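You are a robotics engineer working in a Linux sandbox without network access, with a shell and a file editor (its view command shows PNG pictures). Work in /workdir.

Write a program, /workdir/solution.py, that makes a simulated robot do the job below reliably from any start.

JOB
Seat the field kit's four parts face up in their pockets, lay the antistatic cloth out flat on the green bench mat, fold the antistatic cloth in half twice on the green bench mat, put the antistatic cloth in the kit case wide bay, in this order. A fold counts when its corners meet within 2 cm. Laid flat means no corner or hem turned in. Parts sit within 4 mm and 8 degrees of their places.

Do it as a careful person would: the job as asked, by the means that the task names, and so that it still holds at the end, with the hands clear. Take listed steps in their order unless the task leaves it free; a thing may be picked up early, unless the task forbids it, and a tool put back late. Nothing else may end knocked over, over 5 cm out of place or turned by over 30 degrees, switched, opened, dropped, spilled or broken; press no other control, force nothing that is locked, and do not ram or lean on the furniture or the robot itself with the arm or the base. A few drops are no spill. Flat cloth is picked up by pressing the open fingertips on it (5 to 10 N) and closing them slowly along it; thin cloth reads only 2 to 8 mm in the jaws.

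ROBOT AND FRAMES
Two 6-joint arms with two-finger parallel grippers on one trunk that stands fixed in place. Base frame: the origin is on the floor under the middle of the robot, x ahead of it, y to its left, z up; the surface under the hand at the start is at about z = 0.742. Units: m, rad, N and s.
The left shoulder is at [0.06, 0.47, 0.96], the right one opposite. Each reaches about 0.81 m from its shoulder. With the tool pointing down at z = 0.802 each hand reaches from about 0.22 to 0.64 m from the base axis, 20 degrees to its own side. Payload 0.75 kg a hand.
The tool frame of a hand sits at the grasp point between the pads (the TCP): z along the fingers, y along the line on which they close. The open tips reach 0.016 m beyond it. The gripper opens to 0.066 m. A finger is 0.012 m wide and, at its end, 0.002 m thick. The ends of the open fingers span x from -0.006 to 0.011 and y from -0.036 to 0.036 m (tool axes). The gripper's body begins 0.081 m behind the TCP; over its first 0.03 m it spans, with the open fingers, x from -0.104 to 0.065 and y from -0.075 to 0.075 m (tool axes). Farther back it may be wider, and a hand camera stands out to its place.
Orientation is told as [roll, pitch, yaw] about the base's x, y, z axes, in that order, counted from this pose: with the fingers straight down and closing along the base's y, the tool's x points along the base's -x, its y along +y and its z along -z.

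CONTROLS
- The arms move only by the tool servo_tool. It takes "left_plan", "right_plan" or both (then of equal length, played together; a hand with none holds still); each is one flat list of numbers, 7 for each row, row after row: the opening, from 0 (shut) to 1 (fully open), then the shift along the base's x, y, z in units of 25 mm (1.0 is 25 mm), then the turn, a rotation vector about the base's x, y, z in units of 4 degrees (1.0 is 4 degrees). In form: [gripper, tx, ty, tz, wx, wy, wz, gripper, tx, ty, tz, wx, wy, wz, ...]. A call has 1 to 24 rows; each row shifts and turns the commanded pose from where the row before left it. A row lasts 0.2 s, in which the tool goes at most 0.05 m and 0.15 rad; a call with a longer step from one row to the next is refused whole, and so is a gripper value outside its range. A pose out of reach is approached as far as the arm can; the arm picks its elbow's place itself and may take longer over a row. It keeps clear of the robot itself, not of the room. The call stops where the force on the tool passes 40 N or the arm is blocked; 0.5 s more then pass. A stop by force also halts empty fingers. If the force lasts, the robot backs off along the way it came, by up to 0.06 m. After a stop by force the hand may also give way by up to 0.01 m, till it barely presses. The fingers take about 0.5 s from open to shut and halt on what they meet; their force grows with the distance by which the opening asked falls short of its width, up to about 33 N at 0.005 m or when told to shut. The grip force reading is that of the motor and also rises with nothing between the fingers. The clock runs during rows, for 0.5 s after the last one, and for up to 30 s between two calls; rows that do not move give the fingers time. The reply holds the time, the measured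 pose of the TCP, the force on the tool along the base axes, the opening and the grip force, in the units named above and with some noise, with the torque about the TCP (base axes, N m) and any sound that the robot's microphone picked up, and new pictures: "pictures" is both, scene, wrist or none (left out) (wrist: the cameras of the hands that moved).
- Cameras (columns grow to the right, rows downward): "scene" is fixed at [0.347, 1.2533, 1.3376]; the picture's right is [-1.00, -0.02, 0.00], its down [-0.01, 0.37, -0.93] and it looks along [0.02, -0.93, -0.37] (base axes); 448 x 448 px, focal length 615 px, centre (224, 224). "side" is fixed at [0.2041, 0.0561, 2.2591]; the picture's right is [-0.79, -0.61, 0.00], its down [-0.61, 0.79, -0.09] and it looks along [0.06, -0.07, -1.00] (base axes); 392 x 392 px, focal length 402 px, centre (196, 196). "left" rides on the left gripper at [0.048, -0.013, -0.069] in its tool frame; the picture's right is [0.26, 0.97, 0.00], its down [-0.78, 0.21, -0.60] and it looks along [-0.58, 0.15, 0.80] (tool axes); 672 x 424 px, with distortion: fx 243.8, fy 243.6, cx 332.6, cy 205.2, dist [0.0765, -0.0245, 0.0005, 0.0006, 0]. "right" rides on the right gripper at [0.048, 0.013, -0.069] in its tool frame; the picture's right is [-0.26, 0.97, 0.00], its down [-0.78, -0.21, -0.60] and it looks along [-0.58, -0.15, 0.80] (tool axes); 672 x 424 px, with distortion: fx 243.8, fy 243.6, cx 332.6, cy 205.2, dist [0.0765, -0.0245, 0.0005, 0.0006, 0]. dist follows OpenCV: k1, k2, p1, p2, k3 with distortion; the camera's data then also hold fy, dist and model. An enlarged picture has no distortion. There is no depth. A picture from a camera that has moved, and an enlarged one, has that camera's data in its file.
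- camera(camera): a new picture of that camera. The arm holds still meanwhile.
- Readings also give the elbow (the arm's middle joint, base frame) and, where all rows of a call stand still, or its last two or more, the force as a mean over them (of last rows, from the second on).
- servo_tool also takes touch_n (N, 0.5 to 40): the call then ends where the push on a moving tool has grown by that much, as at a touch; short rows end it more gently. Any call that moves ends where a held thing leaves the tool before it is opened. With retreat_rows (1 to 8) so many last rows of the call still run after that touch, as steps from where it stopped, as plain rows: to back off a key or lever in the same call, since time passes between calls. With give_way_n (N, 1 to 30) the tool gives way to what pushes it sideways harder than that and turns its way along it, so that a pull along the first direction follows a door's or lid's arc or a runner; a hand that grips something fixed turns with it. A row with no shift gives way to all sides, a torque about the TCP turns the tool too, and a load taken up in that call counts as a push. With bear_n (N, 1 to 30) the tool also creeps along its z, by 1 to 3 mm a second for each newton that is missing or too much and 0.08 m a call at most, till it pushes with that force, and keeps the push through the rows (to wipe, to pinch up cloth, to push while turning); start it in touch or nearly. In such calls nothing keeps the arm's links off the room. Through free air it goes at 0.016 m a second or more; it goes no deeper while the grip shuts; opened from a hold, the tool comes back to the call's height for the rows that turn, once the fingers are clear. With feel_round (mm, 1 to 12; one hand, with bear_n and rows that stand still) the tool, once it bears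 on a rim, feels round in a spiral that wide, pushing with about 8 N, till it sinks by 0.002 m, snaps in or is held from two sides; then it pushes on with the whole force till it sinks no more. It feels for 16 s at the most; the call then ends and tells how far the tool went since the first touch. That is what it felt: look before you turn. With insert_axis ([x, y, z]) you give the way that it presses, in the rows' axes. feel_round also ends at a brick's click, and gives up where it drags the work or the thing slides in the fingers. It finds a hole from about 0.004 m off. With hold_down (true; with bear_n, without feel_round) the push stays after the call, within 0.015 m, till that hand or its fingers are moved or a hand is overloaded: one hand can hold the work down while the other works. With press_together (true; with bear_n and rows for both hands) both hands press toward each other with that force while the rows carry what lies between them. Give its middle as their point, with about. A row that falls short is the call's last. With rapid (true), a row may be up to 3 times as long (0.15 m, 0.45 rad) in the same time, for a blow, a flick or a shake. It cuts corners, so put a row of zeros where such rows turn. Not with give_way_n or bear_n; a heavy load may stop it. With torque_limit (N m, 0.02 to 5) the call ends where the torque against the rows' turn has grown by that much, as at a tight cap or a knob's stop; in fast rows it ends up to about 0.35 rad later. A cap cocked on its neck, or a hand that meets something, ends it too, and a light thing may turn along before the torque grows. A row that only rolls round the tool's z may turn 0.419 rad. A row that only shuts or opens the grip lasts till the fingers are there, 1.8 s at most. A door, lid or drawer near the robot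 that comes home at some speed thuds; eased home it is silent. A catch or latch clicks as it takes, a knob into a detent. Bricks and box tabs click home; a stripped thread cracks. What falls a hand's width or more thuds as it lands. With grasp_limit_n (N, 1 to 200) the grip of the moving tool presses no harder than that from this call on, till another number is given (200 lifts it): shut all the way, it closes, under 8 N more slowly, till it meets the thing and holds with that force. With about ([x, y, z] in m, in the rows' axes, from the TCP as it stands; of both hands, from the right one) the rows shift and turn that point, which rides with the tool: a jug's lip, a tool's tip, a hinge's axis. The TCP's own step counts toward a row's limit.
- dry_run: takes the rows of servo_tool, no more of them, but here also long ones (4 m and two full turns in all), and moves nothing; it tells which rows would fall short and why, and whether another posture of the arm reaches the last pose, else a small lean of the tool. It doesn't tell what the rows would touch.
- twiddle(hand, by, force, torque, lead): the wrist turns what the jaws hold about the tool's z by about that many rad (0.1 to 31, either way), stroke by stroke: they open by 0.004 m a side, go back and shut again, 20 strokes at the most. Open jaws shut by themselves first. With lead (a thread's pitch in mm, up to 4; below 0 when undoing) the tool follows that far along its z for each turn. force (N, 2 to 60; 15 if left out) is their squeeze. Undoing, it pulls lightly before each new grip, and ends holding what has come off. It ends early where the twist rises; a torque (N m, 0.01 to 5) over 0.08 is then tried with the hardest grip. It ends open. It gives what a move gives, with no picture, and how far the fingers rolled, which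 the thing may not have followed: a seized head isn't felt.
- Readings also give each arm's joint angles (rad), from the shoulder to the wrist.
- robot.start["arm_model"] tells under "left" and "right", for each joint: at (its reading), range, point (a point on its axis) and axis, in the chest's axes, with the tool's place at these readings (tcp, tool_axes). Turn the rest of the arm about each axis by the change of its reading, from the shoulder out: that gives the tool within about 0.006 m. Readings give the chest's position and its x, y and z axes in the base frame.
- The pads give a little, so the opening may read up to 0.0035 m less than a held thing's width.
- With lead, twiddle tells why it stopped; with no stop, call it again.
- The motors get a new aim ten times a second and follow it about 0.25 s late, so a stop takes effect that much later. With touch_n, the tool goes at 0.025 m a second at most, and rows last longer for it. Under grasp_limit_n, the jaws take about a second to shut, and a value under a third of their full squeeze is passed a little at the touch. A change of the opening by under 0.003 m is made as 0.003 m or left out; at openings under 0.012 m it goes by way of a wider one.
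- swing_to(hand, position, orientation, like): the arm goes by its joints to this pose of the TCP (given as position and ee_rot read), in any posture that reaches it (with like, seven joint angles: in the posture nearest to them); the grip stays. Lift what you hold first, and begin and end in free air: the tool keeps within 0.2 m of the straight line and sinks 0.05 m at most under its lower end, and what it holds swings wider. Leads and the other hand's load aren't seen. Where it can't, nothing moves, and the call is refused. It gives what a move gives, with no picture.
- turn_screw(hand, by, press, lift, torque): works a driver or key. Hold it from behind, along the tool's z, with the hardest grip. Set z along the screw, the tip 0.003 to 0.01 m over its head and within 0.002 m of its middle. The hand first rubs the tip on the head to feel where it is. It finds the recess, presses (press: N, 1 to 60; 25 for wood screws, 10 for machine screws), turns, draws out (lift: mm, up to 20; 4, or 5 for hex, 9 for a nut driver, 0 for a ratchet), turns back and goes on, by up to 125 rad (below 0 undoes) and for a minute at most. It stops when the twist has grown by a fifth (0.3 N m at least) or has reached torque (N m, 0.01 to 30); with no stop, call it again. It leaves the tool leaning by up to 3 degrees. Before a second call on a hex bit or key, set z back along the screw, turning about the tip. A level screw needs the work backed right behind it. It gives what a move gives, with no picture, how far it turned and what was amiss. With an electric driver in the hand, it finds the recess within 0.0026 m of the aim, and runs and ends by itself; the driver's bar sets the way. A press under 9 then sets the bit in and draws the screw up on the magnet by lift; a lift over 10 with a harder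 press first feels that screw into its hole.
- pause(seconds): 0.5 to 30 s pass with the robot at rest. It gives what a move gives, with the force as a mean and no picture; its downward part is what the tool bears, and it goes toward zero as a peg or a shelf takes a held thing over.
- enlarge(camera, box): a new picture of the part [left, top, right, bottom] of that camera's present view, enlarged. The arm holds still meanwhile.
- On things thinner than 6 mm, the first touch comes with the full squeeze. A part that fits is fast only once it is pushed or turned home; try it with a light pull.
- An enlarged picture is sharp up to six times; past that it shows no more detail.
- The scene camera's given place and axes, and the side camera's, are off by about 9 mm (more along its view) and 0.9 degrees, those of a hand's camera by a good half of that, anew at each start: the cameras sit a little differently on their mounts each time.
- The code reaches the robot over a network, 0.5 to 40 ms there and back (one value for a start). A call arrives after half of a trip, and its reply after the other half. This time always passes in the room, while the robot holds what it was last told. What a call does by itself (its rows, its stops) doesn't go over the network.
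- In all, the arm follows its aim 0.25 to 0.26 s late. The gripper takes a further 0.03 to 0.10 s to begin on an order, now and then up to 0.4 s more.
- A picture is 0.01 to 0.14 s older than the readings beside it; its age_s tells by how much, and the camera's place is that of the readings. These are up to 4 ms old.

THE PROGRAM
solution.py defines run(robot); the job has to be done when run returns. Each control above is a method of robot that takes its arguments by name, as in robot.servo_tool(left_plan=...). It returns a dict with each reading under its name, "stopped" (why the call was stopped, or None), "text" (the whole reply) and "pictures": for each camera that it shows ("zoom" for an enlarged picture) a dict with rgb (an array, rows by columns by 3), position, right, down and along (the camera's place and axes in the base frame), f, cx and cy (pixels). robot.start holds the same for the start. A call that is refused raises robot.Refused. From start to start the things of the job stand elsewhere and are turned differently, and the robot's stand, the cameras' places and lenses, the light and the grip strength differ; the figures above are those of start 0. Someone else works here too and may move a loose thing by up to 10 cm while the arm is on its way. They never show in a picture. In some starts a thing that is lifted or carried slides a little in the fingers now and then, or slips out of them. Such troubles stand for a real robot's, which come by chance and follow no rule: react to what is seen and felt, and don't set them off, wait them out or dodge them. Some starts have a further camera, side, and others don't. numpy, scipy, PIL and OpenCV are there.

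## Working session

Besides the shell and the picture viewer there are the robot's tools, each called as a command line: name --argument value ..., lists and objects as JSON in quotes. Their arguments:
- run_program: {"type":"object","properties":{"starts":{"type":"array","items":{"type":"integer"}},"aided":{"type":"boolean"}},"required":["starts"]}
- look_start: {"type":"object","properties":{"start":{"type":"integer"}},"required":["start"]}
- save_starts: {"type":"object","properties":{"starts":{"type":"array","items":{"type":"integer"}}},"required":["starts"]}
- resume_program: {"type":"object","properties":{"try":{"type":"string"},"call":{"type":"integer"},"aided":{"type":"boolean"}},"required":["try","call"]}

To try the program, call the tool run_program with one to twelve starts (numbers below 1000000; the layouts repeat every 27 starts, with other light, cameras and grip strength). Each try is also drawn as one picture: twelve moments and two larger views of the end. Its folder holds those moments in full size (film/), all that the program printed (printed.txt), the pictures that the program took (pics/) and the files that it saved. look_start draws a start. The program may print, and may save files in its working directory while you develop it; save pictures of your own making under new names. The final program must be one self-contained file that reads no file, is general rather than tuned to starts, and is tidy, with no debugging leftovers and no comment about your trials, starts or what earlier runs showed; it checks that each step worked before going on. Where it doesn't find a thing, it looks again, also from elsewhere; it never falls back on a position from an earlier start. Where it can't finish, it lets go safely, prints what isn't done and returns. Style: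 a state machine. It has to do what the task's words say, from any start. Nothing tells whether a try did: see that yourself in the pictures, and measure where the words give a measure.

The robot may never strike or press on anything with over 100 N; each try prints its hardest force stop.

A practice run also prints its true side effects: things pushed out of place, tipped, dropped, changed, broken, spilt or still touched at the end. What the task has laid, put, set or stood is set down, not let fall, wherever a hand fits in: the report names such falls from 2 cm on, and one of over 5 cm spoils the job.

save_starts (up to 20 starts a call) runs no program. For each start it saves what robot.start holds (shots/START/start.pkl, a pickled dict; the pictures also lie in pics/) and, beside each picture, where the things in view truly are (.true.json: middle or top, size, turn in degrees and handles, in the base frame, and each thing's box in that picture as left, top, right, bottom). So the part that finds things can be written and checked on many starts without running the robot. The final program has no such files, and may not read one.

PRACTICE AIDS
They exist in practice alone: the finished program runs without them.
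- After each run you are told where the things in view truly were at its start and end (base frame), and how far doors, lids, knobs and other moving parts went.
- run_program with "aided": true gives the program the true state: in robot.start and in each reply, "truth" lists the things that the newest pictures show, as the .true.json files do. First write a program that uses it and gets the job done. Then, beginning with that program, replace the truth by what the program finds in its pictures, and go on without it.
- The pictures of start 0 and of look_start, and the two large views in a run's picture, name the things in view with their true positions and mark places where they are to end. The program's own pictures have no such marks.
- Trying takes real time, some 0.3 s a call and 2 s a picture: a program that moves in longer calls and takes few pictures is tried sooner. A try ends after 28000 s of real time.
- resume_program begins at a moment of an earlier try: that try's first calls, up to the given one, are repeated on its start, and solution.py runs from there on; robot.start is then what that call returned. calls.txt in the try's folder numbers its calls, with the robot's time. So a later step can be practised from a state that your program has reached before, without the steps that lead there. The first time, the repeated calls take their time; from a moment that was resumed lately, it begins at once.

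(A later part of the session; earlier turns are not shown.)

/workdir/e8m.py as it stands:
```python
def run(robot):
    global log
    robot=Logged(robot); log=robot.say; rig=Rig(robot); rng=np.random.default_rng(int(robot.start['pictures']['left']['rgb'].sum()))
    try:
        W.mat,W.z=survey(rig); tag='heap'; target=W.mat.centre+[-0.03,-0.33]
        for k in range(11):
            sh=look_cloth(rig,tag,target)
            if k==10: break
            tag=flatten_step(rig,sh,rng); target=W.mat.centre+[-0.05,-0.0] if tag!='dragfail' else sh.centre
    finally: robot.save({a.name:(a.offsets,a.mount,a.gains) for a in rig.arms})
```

```bash
cd /workdir; ls; ls runs/012_start4 runs/013_start0; cat runs/012_start4/log.txt | tail -60
```

```text
cal.pkl
cal1.py
cal2.py
cat_im.py
col.py
dev.py
e1.py
e2.py
e3.py
e4.py
e4m.py
e5.py
e5m.py
e6.py
e6m.py
e7m.py
e8.py
e8m.py
e9.py
e9m.py
fing.py
geo.py
hys.py
lib0.py
mkres.py
mm.py
mont.py
pics
res.py
runs
shots
solution.py
src
start0
t.py
tab.py
v
runs/012_start4:
calls.txt
film
film.png
log.pkl
log.txt
m01.png
m02.png
m03.png
pics
printed.txt
solution.py

runs/013_start0:
calls.txt
film
film.png
log.pkl
log.txt
m01.png
m02.png
m03.png
pics
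printed.txt
solution.py
9 t286 flat [[0.626, 0.116, 0.743], [0.639, -0.224, 0.76], [0.311, -0.254, 0.746], [0.281, 0.092, 0.743]] 0.99 0.76
9 t286 area 0.1163 len 0.476 [([0.313, -0.249], 93), ([0.287, 0.09], 95), ([0.626, 0.11], 98), ([0.646, -0.222], 101)]
9 t286 quad [0.2858 0.0917] [ 0.3081 -0.2491] [ 0.6532 -0.2217] [0.6273 0.1131]
17 t297 STOP stopped in row 8 (right hand): the held thing left the tool; the commanded pose is now the measured one
20 t302 P left ridge tilt 0.00 0.002 0.002 OK
20 t302 P right ridge tilt 0.00 0.0 0.0 fail
27 t316 P right ridge tilt 0.00 0.0024 0.0024 OK
29 t320 hung [0.002, 0.0024]
39 t333 fold1 [[0.454, 0.107, 0.745], [0.443, -0.234, 0.764], [0.459, -0.237, 0.748], [0.456, 0.109, 0.743]] 0.51 0.764
39 t333 area 0.0581 len 0.378 [([0.289, -0.235], 91), ([0.287, 0.104], 91), ([0.458, -0.233], 96), ([0.454, 0.105], 98)]
39 t333 quad [0.2878 0.1042] [ 0.2903 -0.2355] [ 0.4607 -0.2347] [0.4589 0.1068]
50 t346 P left scoopfold tilt 0.13 0.002 0.0017 OK
50 t346 P right ridge2 tilt 0.00 0.0024 0.0024 OK
52 t351 hung [0.0017, 0.0024]
62 t364 fold2 [[0.544, -0.124, 0.743], [0.522, -0.156, 0.758], [0.412, -0.141, 0.743], [0.404, -0.101, 0.743]] 0.34 0.785
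62 t364 area 0.0401 len 0.285 [([0.559, 0.015], 88), ([0.291, -0.081], 103), ([0.421, -0.174], 106), ([0.398, 0.044], 113), ([0.523, -0.154], 114)]
62 t364 quad [0.3402 0.0273] [ 0.3011 -0.1382] [ 0.5175 -0.1646] [0.5703 0.031 ]
72 t376 STOP stopped in row 5 (left hand): the force on the tool passed its limit at 40 N (the readings are from after the stop); the commanded pose is now the measured one
75 t382 P left packet tilt 0.19 0.0044 0.002 OK
85 t399 [[0.614, 0.213, 0.745], [0.613, 0.18, 0.757], [0.547, 0.124, 0.743], [0.554, 0.132, 0.749]] 0.31
85 t399 real 235.8787
```

```bash
cd /workdir; wc -l src/*.py e4.py e6.py e8.py e9.py e9m.py e8m.py; cat src/10_geometry.py src/20_camera.py
```

```text
  111 src/10_geometry.py
  161 src/20_camera.py
  149 src/30_rig.py
   89 src/40_survey.py
   23 src/dev_log.py
   23 e4.py
  163 e6.py
  121 e8.py
   67 e9.py
   32 e9m.py
   10 e8m.py
  949 total
import itertools

import cv2
import numpy as np
from scipy.ndimage import map_coordinates
from scipy.optimize import least_squares
from scipy.spatial.transform import Rotation

UP = np.array([0.0, 0.0, 1.0])
TOOL_DOWN = np.diag([-1.0, 1.0, -1.0])
TIP_LENGTH = 0.016
FULL_OPENING = 0.066


class Trouble(Exception):
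    """A step went wrong; the state machine decides how to go on."""


# ---------------------------------------------------------------- geometry

def unit(v):
    return np.asarray(v, float) / (np.linalg.norm(v) + 1e-12)


def wrap(angle, period=2 * np.pi):
    return (angle + period / 2) % period - period / 2


def heading(v):
    return float(np.arctan2(v[1], v[0]))


def direction(angle):
    return np.array([np.cos(angle), np.sin(angle)])


def at(xy, z):
    return np.array([xy[0], xy[1], z], float)


def turn(vector):
    return cv2.Rodrigues(np.asarray(vector, float).reshape(3, 1))[0]


def turn_vector(matrix):
    return Rotation.from_matrix(matrix).as_rotvec()


def about(axis, angle):
    return turn(np.eye(3)[axis] * angle)


def tool_axes(yaw, tilt=0.0):
    """Fingers down, facing along yaw, leaning forward by tilt."""
    return about(2, yaw) @ about(1, -tilt) @ TOOL_DOWN


class Frame:
    """Place and turn of a thing that lies on the bench."""

    def __init__(self, x, y, yaw):
        self.centre, self.yaw = np.array([x, y], float), float(yaw)
        self.axes = about(2, self.yaw)[:2, :2]

    def to_base(self, points):
        points = np.array(points, float)
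        points[..., :2] = points[..., :2] @ self.axes.T + self.centre
        return points

    def to_local(self, points):
        points = np.array(points, float)
        points[..., :2] = (points[..., :2] - self.centre) @ self.axes
        return points

    def numbers(self):
        return np.r_[self.centre, self.yaw]


class Kinematics:
    """One arm, elbow up. Joints: azimuth, elevation, elbow bend, forearm roll, wrist bend, tool roll."""

    FLANGE = np.array([[0.0, 0.0, 1.0], [0.0, 1.0, 0.0], [-1.0, 0.0, 0.0]])
    LOWEST = np.array([-2.9, 0.18, 0.5, -1.4, 0.12, -2.85])
    HIGHEST = np.array([2.9, 2.6, 2.75, 1.4, 2.1, 2.85])

    def __init__(self, model, chest):
        shoulder, elbow, wrist = np.array(model["point"])[[1, 3, 5]]
        self.shoulder = shoulder + chest
        self.upper = np.linalg.norm(elbow - shoulder)
        self.fore = np.linalg.norm(wrist - elbow)
        self.hand = np.linalg.norm(model["tcp"] - wrist)

    def forward(self, q):
        upper = about(2, q[0]) @ about(1, -q[1])
        fore = upper @ about(1, q[2])
        axes = fore @ about(0, q[3]) @ about(1, q[4]) @ about(0, q[5]) @ self.FLANGE
        return self.shoulder + self.upper * upper[:, 0] + self.fore * fore[:, 0] + self.hand * axes[:, 2], axes

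    def inverse(self, position, axes):
        reach = position - self.hand * axes[:, 2] - self.shoulder
        cosine = (reach @ reach - self.upper ** 2 - self.fore ** 2) / (2 * self.upper * self.fore)
        bend = np.arccos(np.clip(cosine, -1, 1))
        elevation = (np.arctan2(reach[2], np.hypot(*reach[:2]))
                     + np.arctan2(self.fore * np.sin(bend), self.upper + self.fore * np.cos(bend)))
        azimuth = heading(reach)
        m = (about(2, azimuth) @ about(1, bend - elevation)).T @ axes @ self.FLANGE.T
        return np.array([azimuth, elevation, bend, np.arctan2(m[1, 0], -m[2, 0]),
                         np.arccos(np.clip(m[0, 0], -1, 1)), np.arctan2(m[0, 1], m[0, 2])])

    def allows(self, q):
        return bool(np.all(q > self.LOWEST) and np.all(q < self.HIGHEST))


# ---------------------------------------------------------------- pictures

MAT_TINT = np.array([-0.38, -0.14])


class View:
    """A picture with its lens and the place it was taken from."""

    def __init__(self, picture, position, axes):
        self.rgb = np.asarray(picture["rgb"], np.float32)
        self.position, self.axes = position, axes
        self.focal = np.array([picture["f"], picture.get("fy", picture["f"])])
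        self.centre = np.array([picture["cx"], picture["cy"]]) - 0.5
        self.hidden = None
        self.lens = np.array(picture.get("dist", np.zeros(5)), float)

    def _distortion(self, x, y):
        k1, k2, p1, p2, k3 = self.lens
        r2 = np.minimum(x * x + y * y, 3.0)
        return (1 + r2 * (k1 + r2 * (k2 + r2 * k3)),
                2 * p1 * x * y + p2 * (r2 + 2 * x * x), 2 * p2 * x * y + p1 * (r2 + 2 * y * y))

    def pixels(self, points):
        local = (np.asarray(points, float) - self.position) @ self.axes
        depth = np.maximum(local[..., 2], 1e-3)
        x, y = local[..., 0] / depth, local[..., 1] / depth
        scale, dx, dy = self._distortion(x, y)
        return np.stack([x * scale + dx, y * scale + dy], -1) * self.focal + self.centre

    def rays(self, pixels):
        """Lines of sight in the camera's own axes."""
        seen = (np.asarray(pixels, float) - self.centre) / self.focal
        x, y = seen[..., 0], seen[..., 1]
        for _ in range(10):
            scale, dx, dy = self._distortion(x, y)
            x, y = (seen[..., 0] - dx) / scale, (seen[..., 1] - dy) / scale
        return np.stack([x, y, np.ones_like(x)], -1)

    def on_level(self, pixels, z):
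        return meet_level(self.position, self.rays(pixels) @ self.axes.T, z)

    def inside(self, pixels, margin=0):
        rows, columns = self.rgb.shape[:2]
        return np.all((pixels >= margin) & (pixels <= np.array([columns, rows]) - 1 - margin), -1)


def meet_level(origin, rays, z):
    return origin + rays * ((z - origin[2]) / np.minimum(rays[..., 2], -0.05))[..., None]


def sample(image, pixels):
    return map_coordinates(image, [pixels[..., 1], pixels[..., 0]], order=1, mode="nearest")


def smooth(image, sigma):
    return cv2.GaussianBlur(np.asarray(image, np.float32), (0, 0), sigma)


def disc(radius):
    return cv2.getStructuringElement(cv2.MORPH_ELLIPSE, (2 * radius + 1, 2 * radius + 1))


def grow(mask, radius):
    return cv2.dilate(mask.astype(np.uint8), disc(radius)) > 0


def shrink(mask, radius):
    return cv2.erode(mask.astype(np.uint8), disc(radius)) > 0


def blobs(mask, least_area):
    """The connected patches of a mask, largest first."""
    _, labels, stats, _ = cv2.connectedComponentsWithStats(mask.astype(np.uint8))
    order = 1 + np.argsort(-stats[1:, cv2.CC_STAT_AREA])
    return [labels == i for i in order if stats[i, cv2.CC_STAT_AREA] >= least_area]


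def outline(mask):
    contours, _ = cv2.findContours(mask.astype(np.uint8), cv2.RETR_EXTERNAL, cv2.CHAIN_APPROX_NONE)
    return max(contours, key=len)[:, 0].astype(float)


def outward(mask, points):
    down, right = np.gradient(smooth(mask, 2.0))
    normals = -np.stack([sample(right, points), sample(down, points)], -1)
    return normals / (np.linalg.norm(normals, axis=-1, keepdims=True) + 1e-9)


def sharpen(signal, points, normals, span=4.0):
    """Moves edge points along their normals to where the signal is half way through its step."""
    steps = np.arange(-span, span + 0.1, 0.5)
    values = sample(signal, points[:, None] + normals[:, None] * steps[:, None])
    share = np.clip((values - values[:, -1:]) / (values[:, :1] - values[:, -1:] + 1e-6), 0, 1)
    return points + normals * (steps[0] + (share.sum(1) - 0.5) * 0.5)[:, None]


def tints(rgb):
    """Log red and blue over green, and brightness."""
    rgb = smooth(rgb, 0.7) + 3
    return np.log(rgb[..., 0] / rgb[..., 1]), np.log(rgb[..., 2] / rgb[..., 1]), rgb.max(-1)


def mat_mask(rgb):
    red, blue, bright = tints(rgb)
    return (red < -0.17) & (red > -0.75) & (blue > red + 0.03) & (blue < 0.12) & (bright > 55)


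def white_balance(pictures):
    """Channel gains that give the mat its usual tint."""
    colours = np.vstack([rgb[shrink(mat_mask(rgb), 4)] for rgb in pictures]) + 3
    if len(colours) < 2000:
        return np.ones(3, np.float32)
    red, blue = np.exp(MAT_TINT - np.median(np.log(colours[:, [0, 2]] / colours[:, [1]]), 0))
    return np.array([red, 1, blue], np.float32)


def mat_border(view):
    """Pixels where the mat meets the wood, and a second pixel a little outside each."""
    patches = blobs(grow(shrink(mat_mask(view.rgb), 1), 1), 1500)
    if not patches:
        return np.zeros((0, 2)), np.zeros((0, 2))
    points = np.vstack([outline(patch)[::5] for patch in patches])
    normals = outward(np.any(patches, 0), points)
    red, blue, bright = tints(view.rgb)
    beyond = points + 6 * normals
    wood = ((abs(sample(red, beyond) - 0.13) < 0.13) & (abs(sample(blue, beyond) + 0.28) < 0.2)
            & (sample(bright, beyond) > 75) & view.inside(points, 8))
    points, normals = points[wood], normals[wood]
    points = sharpen(smooth(view.rgb[..., 1] - view.rgb[..., 0], 0.7), points + normals, normals, 5.0)
    return points, np.stack([-normals[:, 1], normals[:, 0]], -1)


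def distance_to_path(points, path):
    start, step = path[:-1], np.diff(path, axis=0)
    share = np.clip(((points[:, None] - start) * step).sum(-1) / ((step * step).sum(-1) + 1e-12), 0, 1)
    return np.linalg.norm(points[:, None] - start - share[..., None] * step, axis=-1).min(1)


class Chart:
    """A grid on a level plane: rows run along the base's x, columns along its y."""

    def __init__(self, low, high, z, step):
        self.low, self.z, self.step = np.array(low, float), z, step
        x, y = np.meshgrid(np.arange(low[0], high[0], step), np.arange(low[1], high[1], step), indexing="ij")
        self.points = np.stack([x, y, np.full_like(x, z)], -1)

    def draw(self, view):
        """The view as seen from straight above, and where it shows the plane at all."""
        pixels = view.pixels(self.points).astype(np.float32)
        shown = view.inside(pixels, 1) & ((self.points - view.position) @ view.axes[:, 2] > 0.02)
        if view.hidden is not None:
            shown &= cv2.remap(view.hidden.astype(np.uint8), pixels, None, cv2.INTER_NEAREST) == 0
        return cv2.remap(view.rgb, pixels, None, cv2.INTER_LINEAR), shown

    def places(self, cells):
        return self.low + np.asarray(cells, float)[..., ::-1] * self.step

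    def cells(self, places):
        return ((np.asarray(places, float)[..., :2] - self.low) / self.step)[..., ::-1]
```

```bash
cd /workdir; cat src/30_rig.py src/40_survey.py src/dev_log.py
```

```text
# ---------------------------------------------------------------- arms

class Arm:
    """One arm. Poses are those of the point between the fingertips, corrected by the calibration."""

    TIP = np.array([0.0025, 0.0, TIP_LENGTH])
    SLACK = np.array([0.002, 0.008, 0.005, 0.003, 0.004, 0.002])

    def __init__(self, name, start):
        self.name = name
        self.side = 1 if name == "left" else -1
        self.kin = Kinematics(start["arm_model"][name], np.array(start["chest position"]))
        self.offsets = np.zeros(6)
        self.trail = np.zeros(6)
        self.opening = FULL_OPENING
        self.gains = np.ones(3, np.float32)
        self.fingers = None
        self.read(start)
        position, axes = self.kin.forward(self.joints)
        eye, eye_axes = self.told_eye(start["pictures"][name])
        self.told_mount = (eye - position) @ axes, axes.T @ eye_axes
        self.mount = self.told_mount

    @staticmethod
    def told_eye(picture):
        axes = np.array([picture["right"], picture["down"], picture["along"]]).T
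        return np.array(picture["position"]), Rotation.from_matrix(axes).as_matrix()

    def read(self, reply):
        axes = Rotation.from_euler("xyz", reply[self.name + "_ee_rot"]).as_matrix() @ TOOL_DOWN
        self.joints = self.kin.inverse(np.array(reply[self.name + "_position"]), axes)
        self.gap = reply[self.name + "_finger_gap"]

    def pose(self):
        position, axes = self.kin.forward(self.joints + self.offsets)
        return position + axes @ self.TIP, axes

    def joints_for(self, tip, axes):
        return self.kin.inverse(tip - axes @ self.TIP, axes) - self.offsets

    def reaches(self, tip, axes):
        return self.kin.allows(self.joints_for(tip, axes))

    def bearing(self, point):
        return heading(np.asarray(point)[:2] - self.kin.shoulder[:2])

    def leaning(self, tip, yaw, least=0.0, most=0.8):
        """The most upright pose facing along yaw that reaches the point, or None."""
        for tilt in np.arange(least, most + 0.01, 0.05):
            if self.reaches(tip, tool_axes(yaw, tilt)):
                return tip, tool_axes(yaw, tilt)
        return None

    def joints_at(self, picture):
        eye, eye_axes = self.told_eye(picture)
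        axes = eye_axes @ self.told_mount[1].T
        return self.kin.inverse(eye - axes @ self.told_mount[0], axes)

    def eye(self, joints):
        position, axes = self.kin.forward(joints + self.offsets)
        return position + axes @ self.mount[0], axes @ self.mount[1]

    def view(self, picture):
        view = View(picture, *self.eye(self.joints_at(picture)))
        view.rgb = view.rgb * self.gains
        if self.opening == FULL_OPENING:
            view.hidden = self.fingers
        return view

    def rows(self, poses, opening):
        """Servo rows through the poses; each joint is led by the slack that it trails with."""
        joints = self.joints
        position, axes = self.kin.forward(joints + self.SLACK * self.trail)
        rows = []
        for pose in poses:
            wanted = joints if pose is None else self.joints_for(*pose)
            self.trail = np.clip(self.trail + (wanted - joints) / 0.003, -1, 1)
            joints = wanted
            next_position, next_axes = self.kin.forward(joints + self.SLACK * self.trail)
            shift, spin = next_position - position, turn_vector(next_axes @ axes.T)
            shift *= min(1, 0.049 / (np.linalg.norm(shift) + 1e-9))
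            spin *= min(1, 0.148 / (np.linalg.norm(spin) + 1e-9))
            position, axes = position + shift, turn(spin) @ axes
            rows += [opening / FULL_OPENING, *(shift / 0.025), *(spin / np.radians(4))]
        return [float(value) for value in rows]


class Rig:
    """Both arms and the calls that move them."""

    ROW_TIME = 0.2
    MOST_ROWS = 24

    def __init__(self, robot):
        self.robot = robot
        self.left, self.right = Arm("left", robot.start), Arm("right", robot.start)
        self.arms = self.left, self.right

    def play(self, poses, **options):
        """Plays equally long lists of poses (None: stand still). Returns why it stopped, or None."""
        for first in range(0, len(next(iter(poses.values()))), self.MOST_ROWS):
            plans = {arm.name + "_plan": arm.rows(path[first:first + self.MOST_ROWS], arm.opening)
                     for arm, path in poses.items()}
            reply = self.robot.servo_tool(**plans, **options)
            for arm in self.arms:
                arm.read(reply)
            if reply["stopped"]:
                return reply["stopped"]
        return None

    def move(self, paths, speed=0.18, **options):
        """Moves the given arms together through their waypoints, in straight lines."""
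        poses = {arm: [] for arm in paths}
        last = {arm: arm.pose() for arm in paths}
        for goals in zip(*paths.values()):
            steps = {arm: (goal[0] - last[arm][0], turn_vector(goal[1] @ last[arm][1].T))
                     for arm, goal in zip(paths, goals)}
            count = max(int(np.ceil(max(np.linalg.norm(shift) / (speed * self.ROW_TIME), np.linalg.norm(spin) / 0.12, 1)))
                        for shift, spin in steps.values())
            for (arm, (shift, spin)), goal in zip(steps.items(), goals):
                tip, axes = last[arm]
                poses[arm] += [(tip + shift * s, turn(spin * s) @ axes) for s in np.arange(1, count + 1) / count]
                last[arm] = goal
        return self.play(poses, **options)

    def settle(self, goals, within=0.0015, tries=5):
        """Corrects what friction leaves between the tools and their goals."""
        for _ in range(tries):
            astray = {arm: [goal] for arm, goal in goals.items() if self.miss(arm, goal) > within}
            if not astray or self.move(astray):
                break

    @staticmethod
    def miss(arm, goal):
        tip, axes = arm.pose()
        return max(np.linalg.norm(goal[0] - tip), 0.08 * np.linalg.norm(turn_vector(goal[1] @ axes.T)))

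    def grip(self, openings, rows=1, **options):
        for arm, opening in openings.items():
            arm.opening = float(np.clip(opening, 0, FULL_OPENING))
        return self.play({arm: [None] * rows for arm in openings}, **options)

    def picture(self, arm):
        return self.robot.camera(camera=arm.name)["pictures"][arm.name]

    def look(self, arm):
        return arm.view(self.picture(arm))


# ---------------------------------------------------------------- calibration

MAT_HALF = np.array([0.228, 0.218])
MAT_THICKNESS = 0.002
FINGER_EDGE = np.array([[-0.0067, 0.0, -0.004], [-0.0025, 0.0, 0.016], [0.0074, 0.0, 0.016],
                        [0.0074, 0.0016, 0.016], [0.0109, 0.0125, -0.004]])
SIDES = np.array([[1.0, 0.0], [0.0, 1.0], [-1.0, 0.0], [0.0, -1.0]])


def find_camera_mount(arm, pictures):
    """Where the hand's camera sits, from the open fingers, which stay dark in all its pictures."""
    bright = np.median([picture["rgb"].max(-1) for picture in pictures], 0).astype(np.float32)
    view = View(pictures[0], *arm.told_mount)
    fingers = blobs(bright < (np.percentile(bright, 10) + np.median(bright[:120])) / 2, 3000)[:2]
    if len(fingers) < 2:
        raise Trouble("the fingers don't show in the %s camera" % arm.name)
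    arm.fingers = grow(fingers[0] | fingers[1], 4)
    fingers.sort(key=lambda mask: np.nonzero(mask)[1].mean())
    tips, edges, models = [], [], []
    for mask, side in zip(fingers, (-1, 1)):
        edge = outline(mask)
        tips.append(edge[np.argmax(edge @ (view.pixels([0, 0, 0.06]) - np.argwhere(mask).mean(0)[::-1]))])
        edge = edge[np.linalg.norm(edge - tips[-1], axis=1) < 50]
        edges.append(sharpen(bright, edge, outward(mask, edge), 3.0))
        models.append((FINGER_EDGE + [0, arm.gap / 2, 0]) * [1, side, 1])

    def tip_errors(shift):
        return (view.pixels(np.array([model[2] for model in models]) - shift) - tips).ravel()

    def edge_errors(shift):
        return np.concatenate([distance_to_path(edge, view.pixels(model - shift)) for edge, model in zip(edges, models)])

    rough = least_squares(tip_errors, np.zeros(3), x_scale=0.001)
    fine = least_squares(edge_errors, rough.x, x_scale=0.001, loss="soft_l1")
    if np.median(fine.fun) > 1.5:
        raise Trouble("the fingers' outline in the %s camera isn't clear" % arm.name)
    return arm.told_mount[0] + fine.x


def calibrate(pictures, height):
    """Fits both arms' joint offsets and the mat's place to the mat's border in all pictures."""
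    arms = list(pictures)
    seats, sightings = {}, []
    for arm in arms:
        arm.gains = white_balance([picture["rgb"].astype(np.float32) for picture in pictures[arm]])
        seats[arm] = find_camera_mount(arm, pictures[arm])
        for picture in pictures[arm]:
            view = arm.view(picture)
            points, along = mat_border(view)
            ground = view.on_level(points, height)
            tangent = (view.on_level(points + along, height) - ground)[:, :2]
            sightings.append((arm, arm.joints_at(picture), view.rays(points), ground[:, :2],
                              np.arctan2(tangent[:, 1], tangent[:, 0])))
    ground, angles = np.vstack([s[3] for s in sightings]), np.concatenate([s[4] for s in sightings])
    if len(ground) < 200:
        raise Trouble("too little of the mat's border is seen")
    yaw = np.angle(np.exp(4j * angles).sum()) / 4
    centre = np.percentile(ground, [5, 95], axis=0).mean(0)
    sides = [np.round((s[4] - yaw) / (np.pi / 2) + 1).astype(int) % 4 for s in sightings]
    first = np.r_[centre, yaw, height, MAT_HALF, np.zeros(18)]
    spread = np.r_[1.0, 1.0, 1.0, 0.004, 0.001, 0.001, np.tile([0.02, 0.015, 0.02, 0.05, 0.04, 0.06] + [0.008] * 3, 2)]

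    def apply(numbers):
        for arm, own in zip(arms, numbers[6:].reshape(2, 9)):
            arm.offsets, twist = own[:6].copy(), turn(own[6:])
            arm.mount = arm.TIP + twist @ (seats[arm] - arm.TIP), twist @ arm.told_mount[1]

    def errors(numbers):
        apply(numbers)
        mat, found = Frame(*numbers[:3]), []
        for (arm, joints, rays, _, _), side in zip(sightings, sides):
            eye, axes = arm.eye(joints)
            points = meet_level(eye, rays @ axes.T, numbers[3])
            beyond = (mat.to_local(points)[:, :2] * SIDES[side]).sum(1) - numbers[4:6][side % 2]
            found.append(beyond * 240 / np.linalg.norm(points - eye, axis=1))
        return np.concatenate(found)

    numbers = first
    for scale in (20.0, 4.0, 1.0):
        def weighed(x):
            found = errors(x)
            return np.r_[np.sign(found) * scale * np.sqrt(np.log1p((found / scale) ** 2)), 3 * (x - first) / spread]
        numbers = least_squares(weighed, numbers, x_scale=np.minimum(spread, 0.02), max_nfev=15).x
    found = abs(errors(numbers))
    if np.mean(found < 2.0) < 0.7:
        raise Trouble("the pictures of the mat don't agree")
    return Frame(*numbers[:3]), numbers[3], np.median(found)


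import pickle, time
class Logged:
    def __init__(s,robot):
        s.robot=robot; s.start=robot.start; s.Refused=robot.Refused; s.log=[('start',{},robot.start,None)]; s.truth={}; s.f=open('log.txt','w'); s.upd(robot.start); s.t=0; s.t0=time.time()
    def upd(s,r):
        for t in r.get('truth',[]) or []: s.truth[t['name']]=t
    def __getattr__(s,name):
        def f(**kw):
            r=getattr(s.robot,name)(**kw); s.upd(r); s.t=r.get('time',s.t)
            s.log.append((name,kw,r,None))
            if r['stopped'] and 'as much as was asked' not in r['stopped']: s.say('STOP',r['stopped'][:200])
            return r
        return f
    def say(s,*a):
        with np.printoptions(precision=4,suppress=True,linewidth=200): print(len(s.log)-1,'t%.0f'%s.t,*[round(x,4) if isinstance(x,float) else x for x in a],file=s.f,flush=True)
    def save(s,extra=None):
        s.say('real',time.time()-s.t0)
        out=[]
        for n,kw,r,_ in s.log:
            r=dict(r); r['pictures']={c:dict(p,rgb=cv2.imencode('.jpg',p['rgb'],[1,97,cv2.IMWRITE_JPEG_SAMPLING_FACTOR,cv2.IMWRITE_JPEG_SAMPLING_FACTOR_444])[1]) for c,p in (r.get('pictures') or {}).items()}; out.append((n,kw,r))
        pickle.dump((out,extra),open('log.pkl','wb'))
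```

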